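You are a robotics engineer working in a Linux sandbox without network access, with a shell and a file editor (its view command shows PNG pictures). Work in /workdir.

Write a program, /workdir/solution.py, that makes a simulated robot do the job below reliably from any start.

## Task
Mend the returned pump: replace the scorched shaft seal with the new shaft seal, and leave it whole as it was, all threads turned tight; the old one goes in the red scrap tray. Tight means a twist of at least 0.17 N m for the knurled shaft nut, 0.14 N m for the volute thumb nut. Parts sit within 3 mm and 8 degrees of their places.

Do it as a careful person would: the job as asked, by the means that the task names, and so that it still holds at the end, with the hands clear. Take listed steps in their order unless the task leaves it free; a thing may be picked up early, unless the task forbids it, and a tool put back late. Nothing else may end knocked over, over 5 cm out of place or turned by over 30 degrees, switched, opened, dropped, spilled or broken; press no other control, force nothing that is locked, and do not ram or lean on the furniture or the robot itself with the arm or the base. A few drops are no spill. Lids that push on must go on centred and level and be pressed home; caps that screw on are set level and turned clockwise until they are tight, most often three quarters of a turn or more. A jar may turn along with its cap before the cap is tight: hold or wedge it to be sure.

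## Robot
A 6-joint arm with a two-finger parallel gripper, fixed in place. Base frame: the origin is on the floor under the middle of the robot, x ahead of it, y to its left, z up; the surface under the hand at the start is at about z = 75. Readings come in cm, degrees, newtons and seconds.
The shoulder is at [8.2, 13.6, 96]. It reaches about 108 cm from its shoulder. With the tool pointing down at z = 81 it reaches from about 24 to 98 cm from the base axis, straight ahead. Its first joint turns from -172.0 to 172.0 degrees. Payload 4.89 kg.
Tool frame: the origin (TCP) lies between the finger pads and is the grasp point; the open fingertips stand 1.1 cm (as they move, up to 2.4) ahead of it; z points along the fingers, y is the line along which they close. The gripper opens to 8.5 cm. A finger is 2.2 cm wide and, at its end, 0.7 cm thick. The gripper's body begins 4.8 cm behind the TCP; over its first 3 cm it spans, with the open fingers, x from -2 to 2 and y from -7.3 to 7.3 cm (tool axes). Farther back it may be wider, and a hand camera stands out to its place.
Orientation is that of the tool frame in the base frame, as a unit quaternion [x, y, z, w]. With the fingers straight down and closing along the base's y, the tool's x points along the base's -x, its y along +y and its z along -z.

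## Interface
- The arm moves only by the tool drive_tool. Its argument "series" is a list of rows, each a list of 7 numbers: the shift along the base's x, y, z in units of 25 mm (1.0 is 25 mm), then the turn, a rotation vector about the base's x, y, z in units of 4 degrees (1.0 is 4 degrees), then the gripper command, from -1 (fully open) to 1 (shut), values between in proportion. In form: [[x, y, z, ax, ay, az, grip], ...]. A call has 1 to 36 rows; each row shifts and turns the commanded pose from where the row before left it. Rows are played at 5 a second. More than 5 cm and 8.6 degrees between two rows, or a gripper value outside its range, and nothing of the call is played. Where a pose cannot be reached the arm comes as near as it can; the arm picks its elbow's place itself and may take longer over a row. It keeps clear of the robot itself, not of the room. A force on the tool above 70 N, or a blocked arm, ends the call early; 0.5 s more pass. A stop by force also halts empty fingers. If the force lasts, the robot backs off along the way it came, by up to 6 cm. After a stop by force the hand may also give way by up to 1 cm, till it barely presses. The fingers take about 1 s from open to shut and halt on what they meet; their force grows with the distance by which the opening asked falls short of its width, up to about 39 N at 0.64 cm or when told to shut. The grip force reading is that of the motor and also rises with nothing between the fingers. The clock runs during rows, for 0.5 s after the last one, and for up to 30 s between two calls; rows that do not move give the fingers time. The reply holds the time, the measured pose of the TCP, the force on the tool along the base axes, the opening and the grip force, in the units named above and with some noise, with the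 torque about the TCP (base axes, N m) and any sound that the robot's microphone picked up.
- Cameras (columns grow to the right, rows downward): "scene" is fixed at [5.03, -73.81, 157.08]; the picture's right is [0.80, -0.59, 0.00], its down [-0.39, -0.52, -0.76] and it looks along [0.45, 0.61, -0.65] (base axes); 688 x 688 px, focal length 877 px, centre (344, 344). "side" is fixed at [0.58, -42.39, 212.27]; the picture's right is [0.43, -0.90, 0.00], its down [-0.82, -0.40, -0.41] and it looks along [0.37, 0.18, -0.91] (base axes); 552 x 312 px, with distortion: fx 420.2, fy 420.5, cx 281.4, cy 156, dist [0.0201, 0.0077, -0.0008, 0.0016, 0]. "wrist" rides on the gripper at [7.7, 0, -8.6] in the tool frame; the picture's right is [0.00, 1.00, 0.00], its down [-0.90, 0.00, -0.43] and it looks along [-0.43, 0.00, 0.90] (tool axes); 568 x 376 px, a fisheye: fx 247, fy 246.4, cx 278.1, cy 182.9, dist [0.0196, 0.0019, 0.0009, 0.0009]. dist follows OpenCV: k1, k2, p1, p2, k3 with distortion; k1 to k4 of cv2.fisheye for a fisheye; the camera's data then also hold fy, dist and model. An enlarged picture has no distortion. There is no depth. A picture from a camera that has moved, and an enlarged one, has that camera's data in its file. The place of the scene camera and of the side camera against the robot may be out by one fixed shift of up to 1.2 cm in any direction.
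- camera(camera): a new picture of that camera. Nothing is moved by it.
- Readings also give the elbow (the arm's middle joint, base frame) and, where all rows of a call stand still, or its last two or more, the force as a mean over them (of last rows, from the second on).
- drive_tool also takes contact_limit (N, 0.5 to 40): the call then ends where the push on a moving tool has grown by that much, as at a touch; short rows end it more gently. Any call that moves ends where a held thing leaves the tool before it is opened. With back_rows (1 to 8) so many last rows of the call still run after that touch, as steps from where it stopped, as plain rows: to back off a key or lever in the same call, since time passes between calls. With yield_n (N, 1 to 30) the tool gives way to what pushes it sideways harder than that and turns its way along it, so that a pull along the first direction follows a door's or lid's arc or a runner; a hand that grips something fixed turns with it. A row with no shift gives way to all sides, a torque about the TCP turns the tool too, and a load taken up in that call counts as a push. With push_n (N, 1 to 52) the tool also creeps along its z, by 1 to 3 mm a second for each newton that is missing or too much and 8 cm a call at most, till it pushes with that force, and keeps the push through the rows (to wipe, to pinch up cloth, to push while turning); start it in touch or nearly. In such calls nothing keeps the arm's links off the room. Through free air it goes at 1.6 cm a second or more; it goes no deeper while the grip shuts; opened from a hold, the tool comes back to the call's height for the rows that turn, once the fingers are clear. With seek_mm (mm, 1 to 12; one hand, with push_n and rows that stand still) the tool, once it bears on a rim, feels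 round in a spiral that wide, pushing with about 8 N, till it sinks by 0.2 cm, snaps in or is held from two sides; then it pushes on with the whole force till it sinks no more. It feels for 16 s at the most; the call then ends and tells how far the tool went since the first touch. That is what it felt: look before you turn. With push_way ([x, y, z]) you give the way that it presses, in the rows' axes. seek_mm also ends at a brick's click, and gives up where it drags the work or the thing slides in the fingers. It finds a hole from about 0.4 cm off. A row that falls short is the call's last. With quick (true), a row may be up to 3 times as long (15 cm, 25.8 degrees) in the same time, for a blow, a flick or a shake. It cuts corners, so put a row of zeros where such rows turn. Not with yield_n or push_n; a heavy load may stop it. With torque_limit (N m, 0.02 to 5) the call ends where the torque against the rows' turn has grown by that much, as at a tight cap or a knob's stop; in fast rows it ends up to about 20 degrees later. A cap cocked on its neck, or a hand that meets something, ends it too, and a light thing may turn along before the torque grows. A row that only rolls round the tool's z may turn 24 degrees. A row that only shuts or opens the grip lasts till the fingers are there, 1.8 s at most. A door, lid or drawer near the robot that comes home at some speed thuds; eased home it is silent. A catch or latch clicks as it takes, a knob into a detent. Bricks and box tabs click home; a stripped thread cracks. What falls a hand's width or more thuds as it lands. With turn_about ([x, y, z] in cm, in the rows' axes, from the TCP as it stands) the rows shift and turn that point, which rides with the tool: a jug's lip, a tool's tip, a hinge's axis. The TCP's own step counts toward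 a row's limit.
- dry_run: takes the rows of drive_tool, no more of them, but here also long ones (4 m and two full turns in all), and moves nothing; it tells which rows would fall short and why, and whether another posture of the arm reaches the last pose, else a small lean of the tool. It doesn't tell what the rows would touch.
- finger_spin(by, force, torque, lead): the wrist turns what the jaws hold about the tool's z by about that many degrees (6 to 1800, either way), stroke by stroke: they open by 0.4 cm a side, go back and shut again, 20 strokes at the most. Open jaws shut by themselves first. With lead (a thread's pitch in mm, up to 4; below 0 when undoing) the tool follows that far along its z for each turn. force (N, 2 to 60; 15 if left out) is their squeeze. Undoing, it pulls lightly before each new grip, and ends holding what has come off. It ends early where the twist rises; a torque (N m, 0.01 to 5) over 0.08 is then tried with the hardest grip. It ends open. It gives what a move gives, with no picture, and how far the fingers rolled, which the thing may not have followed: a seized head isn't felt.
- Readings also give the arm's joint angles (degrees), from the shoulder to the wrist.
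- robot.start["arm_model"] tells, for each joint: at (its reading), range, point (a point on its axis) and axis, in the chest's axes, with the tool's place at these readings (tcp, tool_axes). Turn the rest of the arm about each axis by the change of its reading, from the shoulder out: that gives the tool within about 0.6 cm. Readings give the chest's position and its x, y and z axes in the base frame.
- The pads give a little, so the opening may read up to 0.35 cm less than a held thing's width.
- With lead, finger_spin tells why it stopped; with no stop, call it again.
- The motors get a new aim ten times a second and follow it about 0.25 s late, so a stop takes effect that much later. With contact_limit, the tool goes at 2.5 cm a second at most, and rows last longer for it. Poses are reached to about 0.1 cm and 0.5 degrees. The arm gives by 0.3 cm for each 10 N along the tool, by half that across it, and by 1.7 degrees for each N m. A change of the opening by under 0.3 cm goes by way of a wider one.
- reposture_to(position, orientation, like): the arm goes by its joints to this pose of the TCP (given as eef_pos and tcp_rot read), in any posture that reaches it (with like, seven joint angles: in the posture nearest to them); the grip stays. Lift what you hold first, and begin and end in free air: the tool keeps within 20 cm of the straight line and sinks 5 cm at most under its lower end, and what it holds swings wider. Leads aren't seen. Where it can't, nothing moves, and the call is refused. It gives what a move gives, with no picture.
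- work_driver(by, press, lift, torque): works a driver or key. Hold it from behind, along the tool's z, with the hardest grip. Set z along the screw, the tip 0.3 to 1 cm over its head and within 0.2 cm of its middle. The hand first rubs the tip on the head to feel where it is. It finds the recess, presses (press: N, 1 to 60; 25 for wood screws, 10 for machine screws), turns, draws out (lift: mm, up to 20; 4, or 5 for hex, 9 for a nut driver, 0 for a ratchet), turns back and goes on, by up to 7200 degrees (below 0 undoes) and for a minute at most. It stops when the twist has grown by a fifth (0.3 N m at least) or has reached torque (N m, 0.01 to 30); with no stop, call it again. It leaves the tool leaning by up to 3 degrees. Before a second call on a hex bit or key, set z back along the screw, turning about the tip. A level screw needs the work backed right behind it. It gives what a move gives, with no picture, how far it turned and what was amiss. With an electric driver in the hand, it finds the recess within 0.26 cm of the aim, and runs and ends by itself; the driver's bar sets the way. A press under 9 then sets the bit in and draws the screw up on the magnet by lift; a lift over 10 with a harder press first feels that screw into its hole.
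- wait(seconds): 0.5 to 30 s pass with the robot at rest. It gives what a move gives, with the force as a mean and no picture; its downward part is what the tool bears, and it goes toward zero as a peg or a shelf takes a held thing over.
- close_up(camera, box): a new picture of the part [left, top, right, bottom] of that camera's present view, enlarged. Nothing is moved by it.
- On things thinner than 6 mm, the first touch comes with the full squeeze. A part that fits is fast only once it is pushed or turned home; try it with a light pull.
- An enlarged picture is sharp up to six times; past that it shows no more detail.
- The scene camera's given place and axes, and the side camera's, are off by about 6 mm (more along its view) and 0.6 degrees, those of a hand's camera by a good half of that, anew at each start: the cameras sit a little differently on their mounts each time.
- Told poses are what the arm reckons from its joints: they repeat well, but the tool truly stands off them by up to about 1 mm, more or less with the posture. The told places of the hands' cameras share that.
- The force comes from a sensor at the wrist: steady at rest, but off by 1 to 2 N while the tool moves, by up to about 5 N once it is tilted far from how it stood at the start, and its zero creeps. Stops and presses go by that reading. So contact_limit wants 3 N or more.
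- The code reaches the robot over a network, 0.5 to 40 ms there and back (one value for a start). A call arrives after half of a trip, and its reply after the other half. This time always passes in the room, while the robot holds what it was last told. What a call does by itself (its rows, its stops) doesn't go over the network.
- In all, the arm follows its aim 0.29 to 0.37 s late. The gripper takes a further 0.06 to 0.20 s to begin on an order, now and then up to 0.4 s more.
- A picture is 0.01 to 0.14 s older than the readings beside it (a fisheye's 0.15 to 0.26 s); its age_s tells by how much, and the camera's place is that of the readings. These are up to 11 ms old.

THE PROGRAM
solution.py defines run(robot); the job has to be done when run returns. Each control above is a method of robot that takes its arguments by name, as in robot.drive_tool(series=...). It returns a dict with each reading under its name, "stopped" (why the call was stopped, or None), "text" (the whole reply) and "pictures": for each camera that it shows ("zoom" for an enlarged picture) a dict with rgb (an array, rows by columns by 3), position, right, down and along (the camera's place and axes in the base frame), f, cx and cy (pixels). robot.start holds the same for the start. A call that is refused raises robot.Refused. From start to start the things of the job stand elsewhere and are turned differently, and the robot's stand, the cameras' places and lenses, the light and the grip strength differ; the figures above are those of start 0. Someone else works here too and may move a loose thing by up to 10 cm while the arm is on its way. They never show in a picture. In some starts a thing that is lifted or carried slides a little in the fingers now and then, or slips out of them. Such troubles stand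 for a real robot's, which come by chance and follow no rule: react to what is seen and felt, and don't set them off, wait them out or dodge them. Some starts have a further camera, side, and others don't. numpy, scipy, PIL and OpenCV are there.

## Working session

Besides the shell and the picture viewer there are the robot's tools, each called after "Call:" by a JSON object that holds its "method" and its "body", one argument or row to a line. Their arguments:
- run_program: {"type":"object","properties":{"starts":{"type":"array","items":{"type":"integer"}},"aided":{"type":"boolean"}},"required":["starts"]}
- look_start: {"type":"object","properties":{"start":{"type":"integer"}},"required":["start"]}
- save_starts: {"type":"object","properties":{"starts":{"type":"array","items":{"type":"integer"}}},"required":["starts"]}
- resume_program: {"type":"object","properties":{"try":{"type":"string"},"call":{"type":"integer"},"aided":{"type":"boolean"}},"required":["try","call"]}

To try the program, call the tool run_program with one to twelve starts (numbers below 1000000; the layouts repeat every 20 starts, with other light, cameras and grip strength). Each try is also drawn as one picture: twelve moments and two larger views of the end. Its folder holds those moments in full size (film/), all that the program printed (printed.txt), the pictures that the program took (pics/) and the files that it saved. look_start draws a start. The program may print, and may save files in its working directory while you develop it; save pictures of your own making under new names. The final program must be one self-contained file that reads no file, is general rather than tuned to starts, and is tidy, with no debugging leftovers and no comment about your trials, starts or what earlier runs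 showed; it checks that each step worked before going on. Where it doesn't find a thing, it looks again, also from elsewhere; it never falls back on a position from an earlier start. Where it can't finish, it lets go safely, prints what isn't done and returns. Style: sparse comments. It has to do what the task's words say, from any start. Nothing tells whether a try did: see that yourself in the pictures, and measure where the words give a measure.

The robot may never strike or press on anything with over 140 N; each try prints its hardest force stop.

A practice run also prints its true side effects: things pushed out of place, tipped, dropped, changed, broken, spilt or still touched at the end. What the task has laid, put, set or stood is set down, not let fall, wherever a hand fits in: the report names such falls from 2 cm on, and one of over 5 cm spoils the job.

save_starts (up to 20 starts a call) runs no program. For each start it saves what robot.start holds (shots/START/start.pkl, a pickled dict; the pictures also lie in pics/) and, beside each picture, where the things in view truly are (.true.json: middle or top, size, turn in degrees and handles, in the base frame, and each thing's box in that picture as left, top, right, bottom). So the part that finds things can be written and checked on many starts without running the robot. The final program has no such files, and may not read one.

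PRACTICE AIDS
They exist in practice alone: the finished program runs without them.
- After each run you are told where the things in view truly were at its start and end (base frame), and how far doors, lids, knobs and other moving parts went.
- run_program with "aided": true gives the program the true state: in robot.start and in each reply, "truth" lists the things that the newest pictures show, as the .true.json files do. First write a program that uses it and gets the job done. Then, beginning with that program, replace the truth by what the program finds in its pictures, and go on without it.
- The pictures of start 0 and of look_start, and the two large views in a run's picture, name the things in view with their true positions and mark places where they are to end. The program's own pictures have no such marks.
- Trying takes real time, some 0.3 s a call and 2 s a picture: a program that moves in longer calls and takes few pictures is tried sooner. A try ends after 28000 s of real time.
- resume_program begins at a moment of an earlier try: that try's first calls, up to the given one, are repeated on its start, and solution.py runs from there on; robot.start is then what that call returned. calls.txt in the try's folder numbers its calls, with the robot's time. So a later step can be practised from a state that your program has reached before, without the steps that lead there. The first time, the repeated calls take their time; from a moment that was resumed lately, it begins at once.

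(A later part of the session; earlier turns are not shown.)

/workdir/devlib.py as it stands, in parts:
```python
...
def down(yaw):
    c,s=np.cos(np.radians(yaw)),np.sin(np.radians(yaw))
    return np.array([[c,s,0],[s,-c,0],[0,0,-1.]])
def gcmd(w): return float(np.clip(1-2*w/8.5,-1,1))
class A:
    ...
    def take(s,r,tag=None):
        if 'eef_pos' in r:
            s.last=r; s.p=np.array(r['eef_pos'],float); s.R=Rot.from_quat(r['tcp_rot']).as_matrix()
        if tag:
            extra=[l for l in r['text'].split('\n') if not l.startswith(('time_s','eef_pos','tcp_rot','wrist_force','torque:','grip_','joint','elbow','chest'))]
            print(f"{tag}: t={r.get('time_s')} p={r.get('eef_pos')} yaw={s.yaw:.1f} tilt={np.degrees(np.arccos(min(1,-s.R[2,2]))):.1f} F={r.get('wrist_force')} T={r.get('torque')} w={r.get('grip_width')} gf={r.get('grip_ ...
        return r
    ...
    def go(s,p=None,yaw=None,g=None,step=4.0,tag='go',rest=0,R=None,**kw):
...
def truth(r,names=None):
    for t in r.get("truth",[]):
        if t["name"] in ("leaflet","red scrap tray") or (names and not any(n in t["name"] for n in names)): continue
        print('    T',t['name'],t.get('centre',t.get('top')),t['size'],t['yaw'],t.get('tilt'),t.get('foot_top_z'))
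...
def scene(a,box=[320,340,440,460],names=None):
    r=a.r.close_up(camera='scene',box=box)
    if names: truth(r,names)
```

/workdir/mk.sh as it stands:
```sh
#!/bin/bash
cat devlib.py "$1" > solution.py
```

View /workdir/t.png

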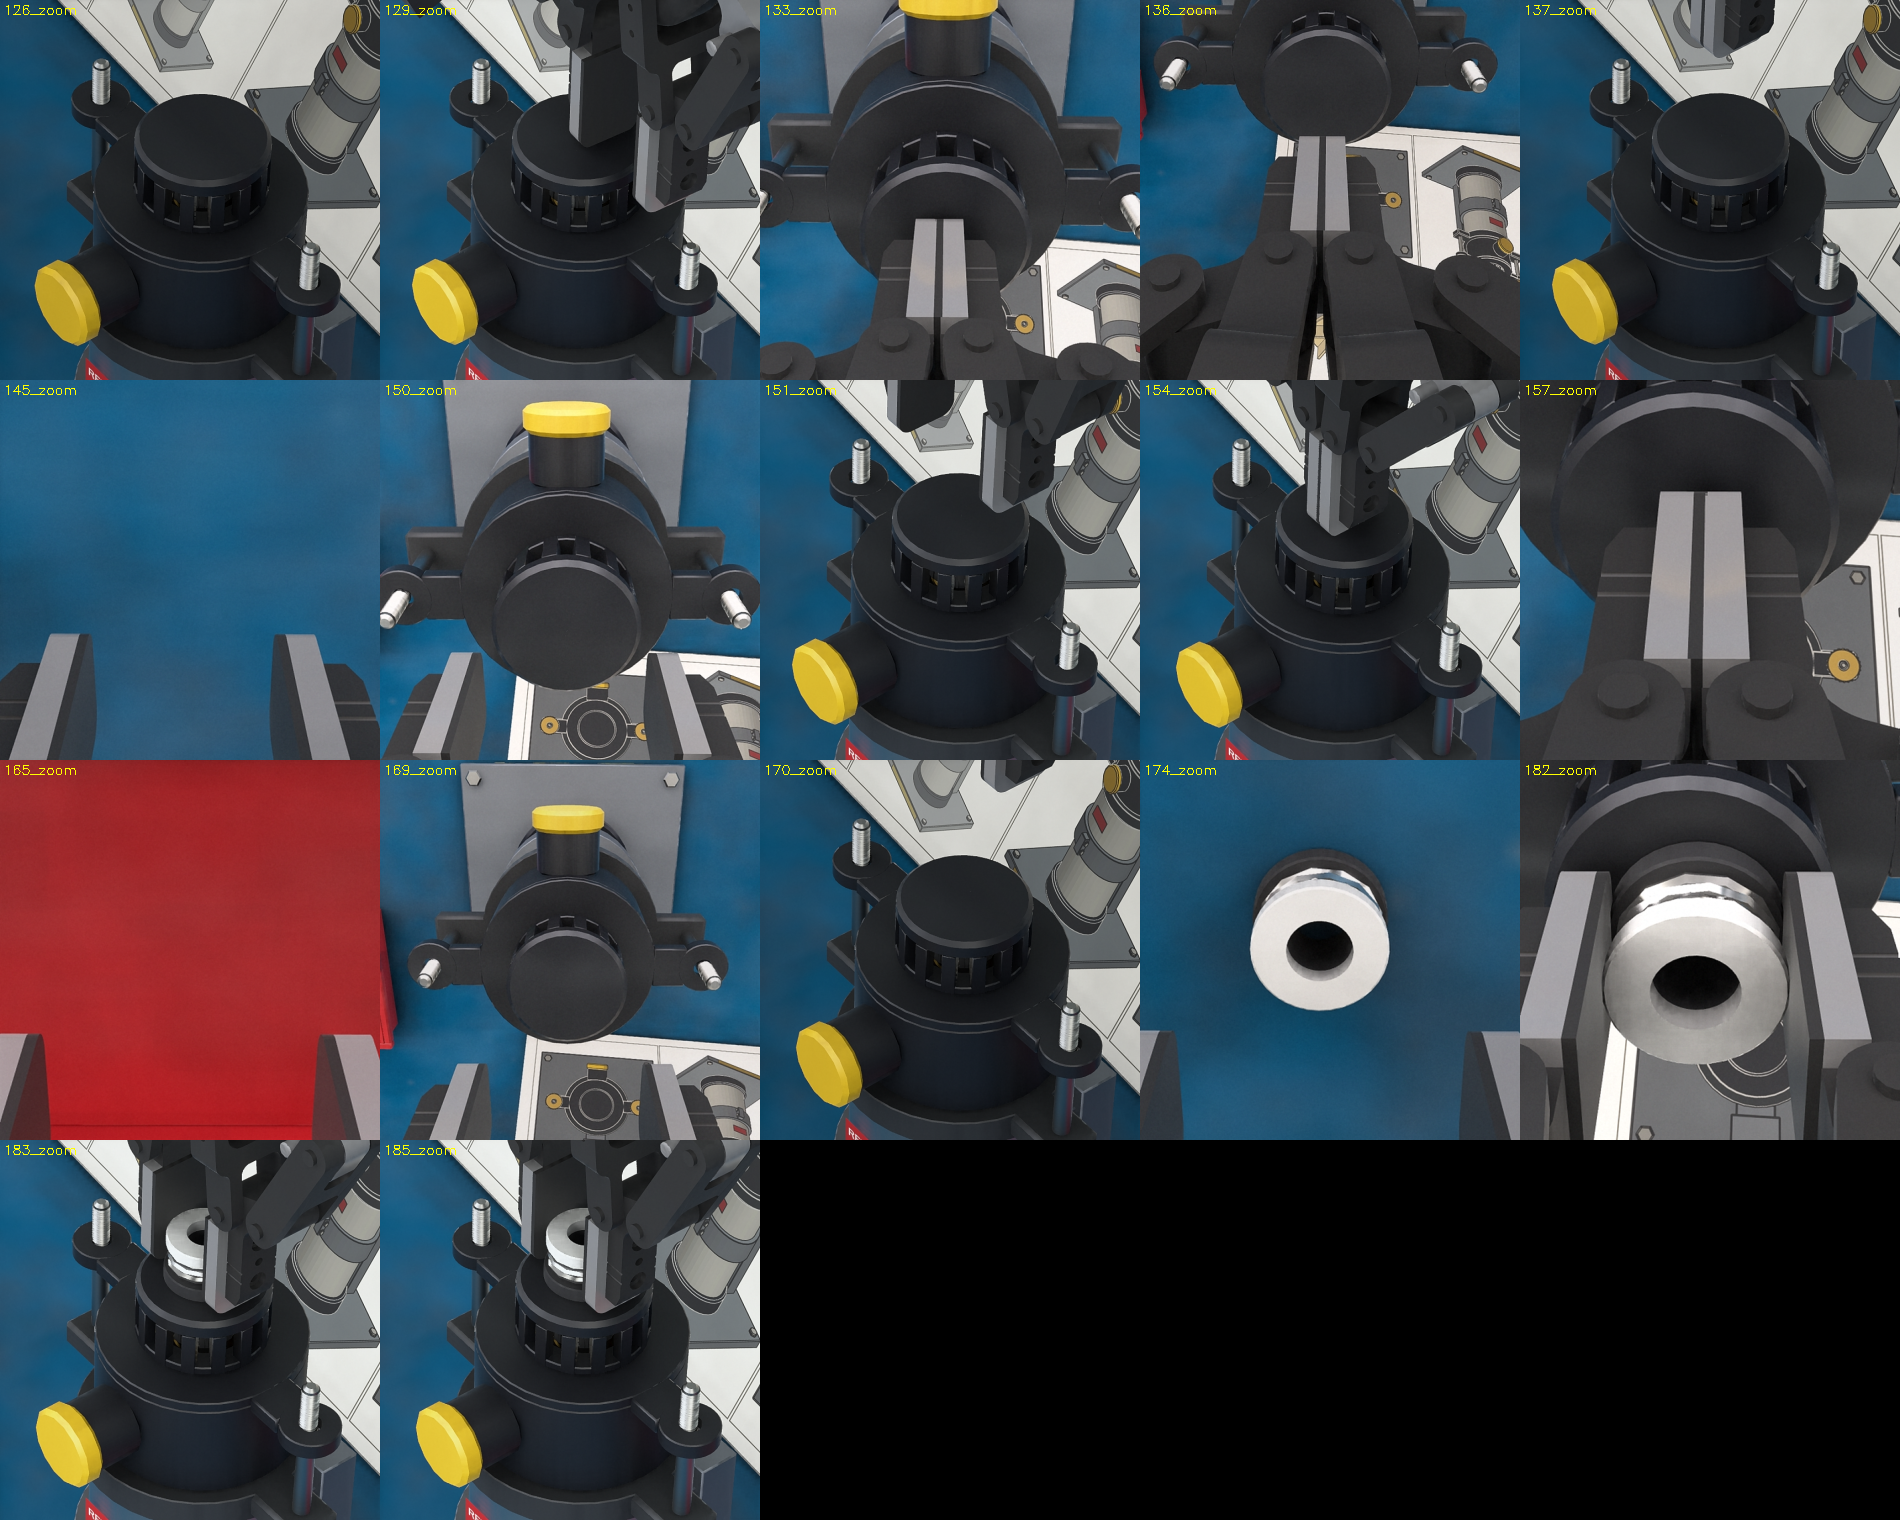

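```bash
cd /workdir; paste <(sed -n 20,70p runs/006_start0/calls.txt) <(sed -n 20,70p runs/007_start0/calls.txt) | column -t
```

```text
bash: column: command not found
```

View /workdir/runs/007_start0/film.png

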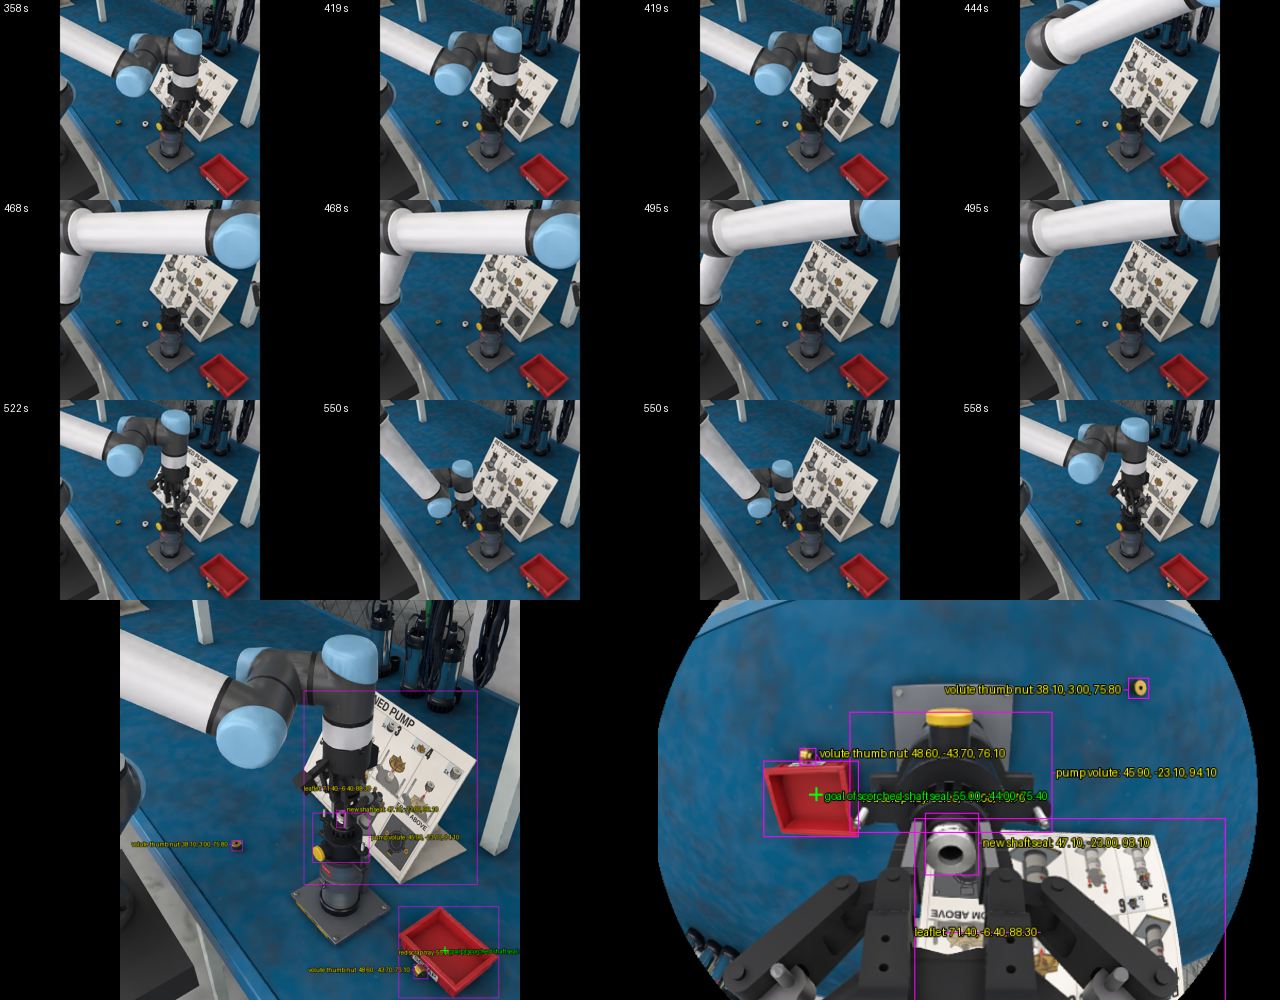

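```bash
cd /workdir; paste <(sed -n 44,66p runs/005_start0/calls.txt) <(sed -n 44,66p runs/006_start0/calls.txt) <(sed -n 44,66p runs/007_start0/calls.txt)
```

```text
44 227.7 s camera	44 227.7 s camera	44 227.7 s camera
45 227.8 s close_up	45 227.8 s close_up	45 227.8 s close_up
46 230.2 s drive_tool	46 230.2 s drive_tool	46 230.2 s drive_tool
47 295.3 s finger_spin	47 295.3 s finger_spin	47 295.3 s finger_spin
48 358.1 s finger_spin	48 358.1 s finger_spin	48 358.1 s finger_spin
49 419.1 s finger_spin	49 419.1 s finger_spin	49 419.1 s finger_spin
50 421.0 s drive_tool	50 420.2 s drive_tool	50 420.2 s drive_tool
51 422.3 s drive_tool	51 422.4 s drive_tool	51 422.4 s drive_tool
52 425.7 s drive_tool	52 423.6 s drive_tool	52 423.6 s drive_tool
53 427.8 s drive_tool	53 426.3 s drive_tool	53 424.3 s drive_tool
54 430.2 s drive_tool	54 428.4 s drive_tool	54 425.6 s drive_tool
55 431.5 s drive_tool	55 430.6 s drive_tool	55 426.6 s drive_tool
56 432.7 s drive_tool	56 432.3 s drive_tool	56 428.6 s drive_tool
57 432.7 s camera	57 433.5 s drive_tool	57 429.7 s drive_tool
58 432.8 s close_up	58 433.5 s camera	58 429.8 s camera
59 434.7 s drive_tool	59 433.6 s close_up	59 429.8 s close_up
60 437.3 s drive_tool	60 435.5 s drive_tool	60 432.0 s drive_tool
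61 437.3 s camera	61 438.1 s drive_tool	61 434.2 s drive_tool
62 437.4 s close_up	62 442.2 s drive_tool	62 438.3 s drive_tool
63 437.4 s close_up	63 443.9 s drive_tool	63 440.5 s drive_tool
64 441.6 s drive_tool	64 447.9 s drive_tool	64 444.4 s drive_tool
65 443.5 s drive_tool	65 447.9 s close_up	65 444.5 s close_up
66 443.6 s close_up	66 448.0 s camera	66 444.5 s camera
```

```bash
cd /workdir; cat > e6.py <<'E'
def run(robot):
    print(robot.start['text']); truth(robot.start)
    a=A(robot,1)
    for i in range(3):
        r=robot.camera(camera='scene'); truth(r,['thumb'])
        robot.wait(seconds=1)
E
./mk.sh e6.py
```

```text
(no output)
```

Call:
{"method": "resume_program", "body": {
  "try": "007_start0",
  "call": 53,
  "aided": true
}}

```text
start 0: the program ran to its end; ended at 431 s after 6 calls; force stops 0; side effects: sr nut is still touched; picture: runs/008_start0/film.png
truly, at the start (base frame, cm): new shaft seal middle [47.2, -5.1, 75.9], turned -42.0 degrees; pump volute middle [45.9, -23.0, 94.1], turned -90.0 degrees; knurled shaft nut middle [47.0, -23.0, 95.4], turned -90.0 degrees; volute thumb nut middle [47.0, -17.6, 95.8], turned -90.0 degrees; volute thumb nut middle [47.0, -28.4, 95.8], turned -90.0 degrees; red scrap tray top [55.0, -44.0, 75.4], turned -90.0 degrees
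truly, at the end (base frame, cm): new shaft seal middle [47.2, -5.1, 75.9], turned -42.0 degrees; pump volute middle [45.9, -23.0, 94.1], turned -90.0 degrees; knurled shaft nut middle [47.0, -23.0, 95.4], turned -90.0 degrees; volute thumb nut middle [38.1, 3.0, 75.8], turned 179.0 degrees; volute thumb nut middle [37.9, 10.1, 103.8], turned -90.0 degrees; red scrap tray top [55.0, -44.0, 75.4], turned -90.0 degrees; leaflet middle [71.4, -6.4, 88.3], turned -95.0 degrees
time_s: 426.3
eef_pos: [37.98, 10.05, 106.0]
tcp_rot: [-0.001, 1.0, -0.001, 0.001]
wrist_force: [0.5, -0.3, -0.3]
torque: [0.02, 0.09, 0.0]
grip_width: 2.2
grip_force: 38.6
joint angles: [-6.0, -25.5, 0.0, 121.6, 96.3, 90.1, -6.1]
elbow: [-12.11, 2.59, 134.4]
joints allow a turn about the tool's z of: [180.0, -170.0]
chest position: [0.01, -0.0, 96.01]
chest axes: [[1.0, 0.0001, 0.0], [-0.0001, 1.0, 0.0], [0.0, 0.0, 1.0]]
    T new shaft seal [47.2, -5.1, 75.9] [2.6, 2.6, 1.8] -42.0 0 [75.0, 76.8]
    T pump volute [45.9, -23.0, 94.1] [12.8, 9.3, 6.2] -90.0 0 [91.0, 97.2]
    T knurled shaft nut [47.0, -23.0, 95.4] [2.4, 2.4, 1.7] -90.0 0 [94.6, 96.3]
    T volute thumb nut [38.1, 3.0, 75.8] [2.2, 2.2, 1.7] 179.0 0 [75.0, 76.7]
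    T volute thumb nut [37.9, 10.1, 103.8] [2.2, 2.2, 1.7] -90.0 1 [102.9, 104.7]
    T volute thumb nut [38.1, 3.0, 75.8] [2.2, 2.2, 1.7] 179.0 0 [75.0, 76.7]
    T volute thumb nut [37.9, 10.1, 103.8] [2.2, 2.2, 1.7] -90.0 1 [102.9, 104.7]
    T volute thumb nut [38.1, 3.0, 75.8] [2.2, 2.2, 1.7] 179.0 0 [75.0, 76.7]
    T volute thumb nut [37.9, 10.1, 103.8] [2.2, 2.2, 1.7] -90.0 1 [102.9, 104.7]
    T volute thumb nut [38.1, 3.0, 75.8] [2.2, 2.2, 1.7] 179.0 0 [75.0, 76.7]
    T volute thumb nut [37.9, 10.1, 103.8] [2.2, 2.2, 1.7] -90.0 1 [102.9, 104.7]
```

```bash
cd /workdir; head -20 runs/008_start0/printed.txt; sed -n 50,56p runs/008_start0/calls.txt
```

```text
time_s: 426.3
eef_pos: [37.98, 10.05, 106.0]
tcp_rot: [-0.001, 1.0, -0.001, 0.001]
wrist_force: [0.5, -0.3, -0.3]
torque: [0.02, 0.09, 0.0]
grip_width: 2.2
grip_force: 38.6
joint angles: [-6.0, -25.5, 0.0, 121.6, 96.3, 90.1, -6.1]
elbow: [-12.11, 2.59, 134.4]
joints allow a turn about the tool's z of: [180.0, -170.0]
chest position: [0.01, -0.0, 96.01]
chest axes: [[1.0, 0.0001, 0.0], [-0.0001, 1.0, 0.0], [0.0, 0.0, 1.0]]
    T new shaft seal [47.2, -5.1, 75.9] [2.6, 2.6, 1.8] -42.0 0 [75.0, 76.8]
    T pump volute [45.9, -23.0, 94.1] [12.8, 9.3, 6.2] -90.0 0 [91.0, 97.2]
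    T knurled shaft nut [47.0, -23.0, 95.4] [2.4, 2.4, 1.7] -90.0 0 [94.6, 96.3]
    T volute thumb nut [38.1, 3.0, 75.8] [2.2, 2.2, 1.7] 179.0 0 [75.0, 76.7]
    T volute thumb nut [37.9, 10.1, 103.8] [2.2, 2.2, 1.7] -90.0 1 [102.9, 104.7]
    T volute thumb nut [38.1, 3.0, 75.8] [2.2, 2.2, 1.7] 179.0 0 [75.0, 76.7]
    T volute thumb nut [37.9, 10.1, 103.8] [2.2, 2.2, 1.7] -90.0 1 [102.9, 104.7]
    T volute thumb nut [38.1, 3.0, 75.8] [2.2, 2.2, 1.7] 179.0 0 [75.0, 76.7]
50 420.2 s drive_tool
51 422.4 s drive_tool
52 423.6 s drive_tool
53 426.3 s drive_tool
54 426.3 s camera
55 427.9 s wait
56 427.9 s camera
```

```bash
cd /workdir; cat >> devlib.py <<'E'
def q7(a): return a.last['joint angles'][6]
def rollrows(deg,g,step=23.9):
    n=max(1,int(np.ceil(abs(deg)/step)))
    return [[0,0,0,0,0,float(deg/n/4),g]]*n
def still(g,n=1): return [[0,0,0,0,0,0,g]]*n
def drive(a,rows,tag=None,**kw):
    a.g=rows[-1][6]
    return a.take(a.r.drive_tool(series=rows,**kw),tag)
E
cat > e7.py <<'E'
def run(robot):
    a=A(robot)
    N=np.array([47.0,-17.6,96.7])
    a.go([47,-17.6,102],180,gcmd(3.3),tag=None)
    def pr(t): print(t,a.p,Rot.from_matrix(a.R@down(180).T).as_rotvec(degrees=True))
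    pr('arr')
    for i in range(3): a.take(robot.wait(seconds=0.5)); pr('wait')
    for i in range(2): drive(a,still(a.g)); pr('still')
    for i in range(4): a.go([47,-17.6,102],180,tag=None); pr('corr')
    for i in range(4): drive(a,[[0.02,0,0,0,0,0,a.g]]); pr('x+.05')
    for i in range(4): drive(a,[[-0.02,0,0,0,0,0,a.g]]); pr('x-.05')
    for i in range(3): a.go([47,-17.6,102],180,tag=None,rest=2); pr('corr rest')
    a.go([47,-17.6,97.9],180,step=1,contact_limit=5,tag='down')
    o=a.g
    for k in range(8):
        drive(a,rollrows(q7(a)-165,o)+still(o)+still(1)+rollrows(330,1),'stroke')
        if k>=3:
            z=a.p[2]
            r=a.go(a.p+[0,0,0.6],step=0.2,contact_limit=5,tag='pull')
            if not r['stopped']: break
            a.go([47,-17.6,z+0.09],g=o,tag=None)
        else:
            drive(a,still(o)+[[0,0,0.09/2.5,0,0,0,o]])
    scene(a,[300,300,420,420],['thumb'])
    a.go(a.p+[0,0,2],step=1)
    a.go([47,-17.6,99.6],tag='over')
    a.go([47,-17.6,98.0],step=0.15,contact_limit=4,tag='on')
    scene(a,[300,300,420,420],['thumb'])
    g=gcmd(2.0)
    for k in range(9):
        if k==0: drive(a,rollrows(q7(a)+165,1)+still(1)+still(g),'back')
        else: drive(a,still(o)+[[0,0,-0.09/2.5,0,0,0,o]]+rollrows(q7(a)+165,o)+still(o)+still(g))
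        r=drive(a,rollrows(-330,g),'tight',torque_limit=0.06); print(q7(a))
        if k in(0,3) or r['stopped']: scene(a,[300,300,420,420],['thumb'])
        if r['stopped']: break
    drive(a,still(o)+rollrows(q7(a)+100,o)+still(o)+still(1)+still(1,2),'regrip')
    for k in range(40):
        r=drive(a,rollrows(-3,1)+still(1,2))
        print(k,round(a.yaw,1),r['torque'],r['wrist_force'],[l for l in r['text'].split('\n') if 'sound' in l or 'hear' in l or 'crack' in l])
    print(r['text'])
    scene(a,[300,300,420,420],['thumb'])
E
./mk.sh e7.py
```

```text
(no output)
```

Call:
{"method": "run_program", "body": {
  "starts": [0],
  "aided": true
}}

```text
start 0: the program ran to its end; ended at 230 s after 103 calls; force stops 0; side effects: sr nut is still touched; picture: runs/009_start0/film.png
truly, at the start (base frame, cm): new shaft seal middle [47.2, -5.1, 75.9], turned -42.0 degrees; pump volute middle [45.9, -23.0, 94.1], turned -90.0 degrees; knurled shaft nut middle [47.0, -23.0, 95.4], turned -90.0 degrees; volute thumb nut middle [47.0, -17.6, 95.8], turned -90.0 degrees; volute thumb nut middle [47.0, -28.4, 95.8], turned -90.0 degrees; red scrap tray top [55.0, -44.0, 75.4], turned -90.0 degrees
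truly, at the end (base frame, cm): new shaft seal middle [47.2, -5.1, 75.9], turned -42.0 degrees; open impeller middle [47.0, -23.0, 93.7], turned -90.0 degrees; pump volute middle [45.9, -23.0, 94.1], turned -90.0 degrees; knurled shaft nut middle [47.0, -23.0, 95.4], turned -90.0 degrees; volute thumb nut middle [47.0, -17.6, 95.8], turned 22.0 degrees; volute thumb nut middle [47.0, -28.4, 95.8], turned -90.0 degrees; red scrap tray top [55.0, -44.0, 75.4], turned -90.0 degrees; leaflet middle [71.4, -6.4, 88.3], turned -95.0 degrees; red scrap tray middle [55.0, -44.0, 76.7], turned -90.0 degrees
, 0.08] [0.0, 0.2, 0.4] []
2 -128.5 [0.08, 0.03, 0.13] [0.2, -0.4, -0.4] []
3 -131.5 [0.01, 0.0, 0.11] [0.6, -0.7, -0.1] []
4 -134.4 [-0.09, 0.03, 0.18] [-0.6, 0.4, 1.0] []
5 -137.3 [0.11, 0.09, 0.24] [0.4, -0.7, -0.2] []
6 -140.2 [0.0, -0.01, 0.21] [1.1, -1.2, 0.3] []
7 -143.4 [-0.04, 0.0, 0.24] [-0.4, 0.6, 1.1] []
8 -146.3 [-0.01, -0.05, 0.24] [-0.2, -0.2, 0.4] []
9 -149.6 [0.05, 0.13, 0.19] [0.2, 0.4, 0.8] []
10 -152.5 [-0.01, 0.01, 0.2] [0.0, 0.0, -0.3] []
11 -155.7 [-0.07, -0.04, 0.11] [-0.2, 0.0, 0.6] []
12 -158.6 [0.08, 0.04, 0.11] [0.5, -0.7, -0.2] []
13 -161.4 [-0.01, -0.02, 0.11] [-0.8, 0.2, 1.3] []
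14 -164.5 [0.0, 0.08, 0.15] [0.7, -0.3, 0.1] []
15 -167.3 [-0.08, 0.02, 0.19] [-0.5, 0.2, 0.8] []
16 -170.5 [0.04, 0.0, 0.21] [-0.2, -1.0, 0.1] []
17 -173.3 [-0.23, 0.04, 0.32] [0.3, -0.3, 0.1] []
18 -176.6 [-0.14, 0.0, 0.29] [-0.3, 0.6, 0.8] []
19 -179.3 [-0.16, 0.07, 0.21] [0.4, -0.4, -0.2] []
20 177.2 [-0.07, 0.04, 0.24] [0.2, 0.4, 0.4] []
21 174.5 [0.07, -0.06, 0.11] [-0.5, -0.6, -0.2] []
22 171.4 [0.17, -0.04, 0.09] [-0.1, -0.6, 0.0] []
23 168.3 [-0.04, 0.05, 0.13] [0.2, 0.6, -0.1] []
24 165.2 [-0.02, 0.07, -0.01] [0.5, -0.8, 0.2] []
25 162.2 [-0.18, 0.05, 0.02] [0.0, 0.3, 0.2] []
26 159.3 [-0.13, 0.08, 0.1] [0.4, -0.3, -0.1] []
27 156.5 [0.15, 0.01, 0.12] [-0.2, -1.5, -0.5] []
28 153.8 [-0.18, 0.12, 0.19] [0.1, 0.0, 0.1] []
29 150.6 [-0.06, 0.02, 0.32] [0.3, -0.1, 0.1] []
30 147.6 [-0.06, 0.12, 0.23] [0.1, -0.6, 0.1] []
31 144.4 [-0.14, 0.21, 0.21] [0.3, 0.4, -0.1] []
32 141.6 [-0.04, 0.16, 0.17] [1.0, -0.4, -0.2] []
33 138.4 [-0.02, 0.0, 0.16] [0.1, 0.0, 0.1] []
34 135.5 [-0.06, 0.09, 0.07] [-0.3, -0.1, 0.0] []
35 132.5 [-0.04, 0.04, 0.09] [0.3, 0.1, 0.1] []
36 129.6 [-0.06, 0.11, 0.2] [0.6, 0.0, 0.2] []
37 126.5 [-0.1, 0.08, 0.31] [0.9, -0.4, 0.1] []
38 123.9 [-0.03, 0.01, 0.26] [-1.1, -0.4, 0.7] []
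39 120.7 [-0.09, 0.25, 0.23] [0.0, 0.2, 0.1] []
time_s: 229.5
eef_pos: [47.01, -17.64, 98.32]
tcp_rot: [0.495, 0.869, 0.001, 0.0]
wrist_force: [0.0, 0.2, 0.1]
mean force: [0.0, -0.23, 0.15]
torque: [-0.09, 0.25, 0.23]
grip_width: 2.16
grip_force: 38.6
joint angles: [-40.8, -4.5, 0.0, 118.3, 113.9, 89.9, 18.6]
elbow: [4.0, 2.69, 138.41]
joints allow a turn about the tool's z of: [150.0, -190.0]
chest position: [0.01, -0.0, 96.01]
chest axes: [[1.0, 0.0, 0.0], [0.0, 1.0, 0.0], [0.0, 0.0, 1.0]]
    T volute thumb nut [47.0, -17.6, 95.8] [2.2, 2.2, 1.7] 22.0 0 [95.0, 96.7]
    T volute thumb nut [47.0, -28.4, 95.8] [2.2, 2.2, 1.7] -90.0 0 [95.0, 96.7]
```

```bash
cd /workdir; cut -c1-190 runs/009_start0/printed.txt | head -85
```

```text
arr [ 47.03 -17.63 101.98] [ 0.229 -0.     0.   ]
wait [ 47.05 -17.62 101.99] [0. 0. 0.]
wait [ 47.05 -17.62 101.98] [0. 0. 0.]
wait [ 47.05 -17.62 101.98] [0. 0. 0.]
still [ 47.05 -17.62 101.98] [0. 0. 0.]
still [ 47.05 -17.62 101.98] [0. 0. 0.]
corr [ 47.05 -17.62 101.98] [0. 0. 0.]
corr [ 46.97 -17.55 101.97] [0. 0. 0.]
corr [ 47.   -17.66 102.06] [0. 0. 0.]
corr [ 46.99 -17.64 101.95] [0. 0. 0.]
x+.05 [ 47.05 -17.56 101.95] [0. 0. 0.]
x+.05 [ 47.05 -17.56 101.95] [0. 0. 0.]
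x+.05 [ 47.13 -17.63 101.95] [0. 0. 0.]
x+.05 [ 47.13 -17.63 101.95] [0. 0. 0.]
x-.05 [ 47.13 -17.63 101.95] [0. 0. 0.]
x-.05 [ 47.03 -17.58 101.95] [0. 0. 0.]
x-.05 [ 47.03 -17.58 101.96] [0. 0. 0.]
x-.05 [ 47.03 -17.58 101.96] [0. 0. 0.]
corr rest [ 46.95 -17.58 102.02] [0. 0. 0.]
corr rest [ 47.01 -17.66 102.  ] [0. 0. 0.]
corr rest [ 46.93 -17.58 102.01] [0. 0. 0.]
down: t=25.2 p=[47.01, -17.53, 97.89] yaw=180.0 tilt=0.0 F=[0.2, -0.2, 0.4] T=[0.03, 0.04, 0.0] w=3.28 gf=0.0 []
stroke: t=31.8 p=[46.99, -17.59, 97.99] yaw=-55.8 tilt=0.1 F=[-2.7, -2.9, 2.4] T=[0.05, 0.02, -0.02] w=2.2 gf=38.9 []
stroke: t=41.5 p=[47.0, -17.58, 98.12] yaw=-56.1 tilt=0.3 F=[-2.7, -2.9, 2.9] T=[0.04, -0.02, -0.03] w=2.2 gf=38.3 []
stroke: t=51.0 p=[47.0, -17.58, 98.17] yaw=-55.5 tilt=0.1 F=[-2.3, -1.8, 2.2] T=[-0.04, 0.07, -0.01] w=2.2 gf=39.0 []
stroke: t=60.8 p=[47.01, -17.62, 98.26] yaw=-55.5 tilt=0.1 F=[-2.5, -2.2, 2.5] T=[0.01, 0.0, 0.0] w=2.2 gf=39.0 []
pull: t=62.0 p=[47.01, -17.62, 98.26] yaw=-55.5 tilt=0.1 F=[-0.6, -0.3, -0.1] T=[-0.01, -0.03, 0.03] w=2.2 gf=38.7 ['stopped in row 3: the force on the tool changed by as much as was asked; 
stroke: t=71.4 p=[46.98, -17.61, 98.47] yaw=-55.9 tilt=0.3 F=[-2.3, -2.6, 2.4] T=[0.04, 0.04, -0.03] w=2.2 gf=39.2 []
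pull: t=72.6 p=[46.98, -17.62, 98.47] yaw=-55.8 tilt=0.1 F=[-0.4, -0.8, -0.6] T=[0.01, -0.04, -0.03] w=2.2 gf=38.5 ['stopped in row 3: the force on the tool changed by as much as was asked; 
stroke: t=82.1 p=[47.0, -17.61, 98.65] yaw=-55.8 tilt=0.1 F=[-2.0, -2.4, 2.6] T=[0.05, 0.08, -0.01] w=2.2 gf=38.9 []
pull: t=83.4 p=[47.0, -17.61, 98.65] yaw=-55.5 tilt=0.1 F=[-0.5, -0.7, -0.5] T=[0.05, -0.02, -0.02] w=2.2 gf=38.9 ['stopped in row 3: the force on the tool changed by as much as was asked; t
stroke: t=92.6 p=[47.05, -17.6, 98.86] yaw=-55.9 tilt=0.3 F=[-1.3, -2.1, 2.5] T=[-0.07, 0.09, 0.01] w=2.2 gf=38.9 []
pull: t=93.9 p=[47.05, -17.57, 99.32] yaw=-55.5 tilt=0.2 F=[-1.4, -2.4, -2.0] T=[-0.08, 0.12, 0.03] w=2.2 gf=39.0 []
    T volute thumb nut [47.0, -17.5, 96.9] [2.2, 2.2, 1.7] 59.0 0 [96.1, 97.8]
    T volute thumb nut [47.0, -28.4, 95.8] [2.2, 2.2, 1.7] -90.0 0 [95.0, 96.7]
go: t=95.1 p=[47.01, -17.49, 101.33] yaw=-55.5 tilt=0.3 F=[0.1, -0.3, -0.6] T=[0.05, 0.02, 0.0] w=2.2 gf=38.6 []
over: t=96.1 p=[47.0, -17.63, 99.63] yaw=-55.5 tilt=0.3 F=[0.3, -0.2, 0.1] T=[0.02, 0.05, 0.01] w=2.2 gf=38.8 []
on: t=98.0 p=[47.01, -17.63, 98.89] yaw=-55.5 tilt=0.3 F=[0.1, -0.2, 0.2] T=[0.01, 0.04, 0.01] w=2.2 gf=38.8 ['stopped in row 7: the force on the tool changed by as much as was asked; the co
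    T volute thumb nut [47.0, -17.6, 96.4] [2.2, 2.2, 1.7] 58.0 0 [95.6, 97.3]
    T volute thumb nut [47.0, -28.4, 95.8] [2.2, 2.2, 1.7] -90.0 0 [95.0, 96.7]
back: t=100.1 p=[47.01, -17.63, 98.9] yaw=-55.5 tilt=0.1 F=[-0.4, -0.3, 0.5] T=[0.04, -0.04, 0.01] w=2.2 gf=7.9 ['mean force: [0.01, -0.13, 0.26]']
tight: t=106.2 p=[47.01, -17.61, 98.8] yaw=-25.7 tilt=0.2 F=[-0.3, -0.2, -2.4] T=[-0.01, -0.02, 0.02] w=2.2 gf=8.5 []
164.8
    T volute thumb nut [47.0, -17.6, 96.4] [2.2, 2.2, 1.7] 88.0 0 [95.5, 97.2]
    T volute thumb nut [47.0, -28.4, 95.8] [2.2, 2.2, 1.7] -90.0 0 [95.0, 96.7]
tight: t=116.3 p=[47.05, -17.62, 98.84] yaw=-25.8 tilt=0.0 F=[0.1, -1.2, 0.5] T=[-0.02, -0.01, 0.04] w=2.2 gf=10.6 []
165.1
tight: t=126.9 p=[47.02, -17.58, 98.65] yaw=-25.7 tilt=0.2 F=[0.2, -0.4, 0.0] T=[-0.01, 0.03, 0.02] w=2.2 gf=8.7 []
164.9
tight: t=138.6 p=[46.99, -17.61, 98.53] yaw=-26.0 tilt=0.0 F=[0.2, -0.6, -3.1] T=[0.02, 0.04, 0.0] w=2.2 gf=10.5 []
165.2
    T volute thumb nut [47.0, -17.6, 96.1] [2.2, 2.2, 1.7] 179.0 0 [95.2, 96.9]
    T volute thumb nut [47.0, -28.4, 95.8] [2.2, 2.2, 1.7] -90.0 0 [95.0, 96.7]
tight: t=150.6 p=[47.02, -17.62, 98.55] yaw=-25.4 tilt=0.1 F=[0.0, -0.9, 0.0] T=[0.08, -0.01, 0.02] w=2.2 gf=7.9 []
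164.7
tight: t=161.2 p=[47.0, -17.61, 98.38] yaw=-26.0 tilt=0.2 F=[0.3, -0.2, -2.9] T=[-0.02, 0.04, -0.02] w=2.2 gf=10.8 []
165.4
tight: t=171.2 p=[47.0, -17.6, 98.36] yaw=93.2 tilt=0.2 F=[0.1, 0.3, 0.1] T=[0.0, 0.09, 0.0] w=2.12 gf=7.8 ['stopped in row 10: the torque grew by the amount asked; the commanded pose is now
46.1
    T volute thumb nut [47.0, -17.6, 95.8] [2.2, 2.2, 1.7] 50.0 0 [95.0, 96.7]
    T volute thumb nut [47.0, -28.4, 95.8] [2.2, 2.2, 1.7] -90.0 0 [95.0, 96.7]
regrip: t=175.6 p=[47.01, -17.59, 98.37] yaw=-119.9 tilt=0.3 F=[0.0, 0.0, 0.8] T=[0.0, 0.02, -0.01] w=2.16 gf=38.5 ['mean force: [0.24, -0.31, 0.2]']
0 -122.8 [-0.03, 0.0, 0.07] [0.0, 0.2, 0.2] []
1 -125.7 [-0.03, 0.03, 0.08] [0.0, 0.2, 0.4] []
2 -128.5 [0.08, 0.03, 0.13] [0.2, -0.4, -0.4] []
3 -131.5 [0.01, 0.0, 0.11] [0.6, -0.7, -0.1] []
4 -134.4 [-0.09, 0.03, 0.18] [-0.6, 0.4, 1.0] []
5 -137.3 [0.11, 0.09, 0.24] [0.4, -0.7, -0.2] []
6 -140.2 [0.0, -0.01, 0.21] [1.1, -1.2, 0.3] []
7 -143.4 [-0.04, 0.0, 0.24] [-0.4, 0.6, 1.1] []
8 -146.3 [-0.01, -0.05, 0.24] [-0.2, -0.2, 0.4] []
9 -149.6 [0.05, 0.13, 0.19] [0.2, 0.4, 0.8] []
10 -152.5 [-0.01, 0.01, 0.2] [0.0, 0.0, -0.3] []
11 -155.7 [-0.07, -0.04, 0.11] [-0.2, 0.0, 0.6] []
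12 -158.6 [0.08, 0.04, 0.11] [0.5, -0.7, -0.2] []
13 -161.4 [-0.01, -0.02, 0.11] [-0.8, 0.2, 1.3] []
14 -164.5 [0.0, 0.08, 0.15] [0.7, -0.3, 0.1] []
15 -167.3 [-0.08, 0.02, 0.19] [-0.5, 0.2, 0.8] []
16 -170.5 [0.04, 0.0, 0.21] [-0.2, -1.0, 0.1] []
17 -173.3 [-0.23, 0.04, 0.32] [0.3, -0.3, 0.1] []
18 -176.6 [-0.14, 0.0, 0.29] [-0.3, 0.6, 0.8] []
19 -179.3 [-0.16, 0.07, 0.21] [0.4, -0.4, -0.2] []
20 177.2 [-0.07, 0.04, 0.24] [0.2, 0.4, 0.4] []
21 174.5 [0.07, -0.06, 0.11] [-0.5, -0.6, -0.2] []
22 171.4 [0.17, -0.04, 0.09] [-0.1, -0.6, 0.0] []
```

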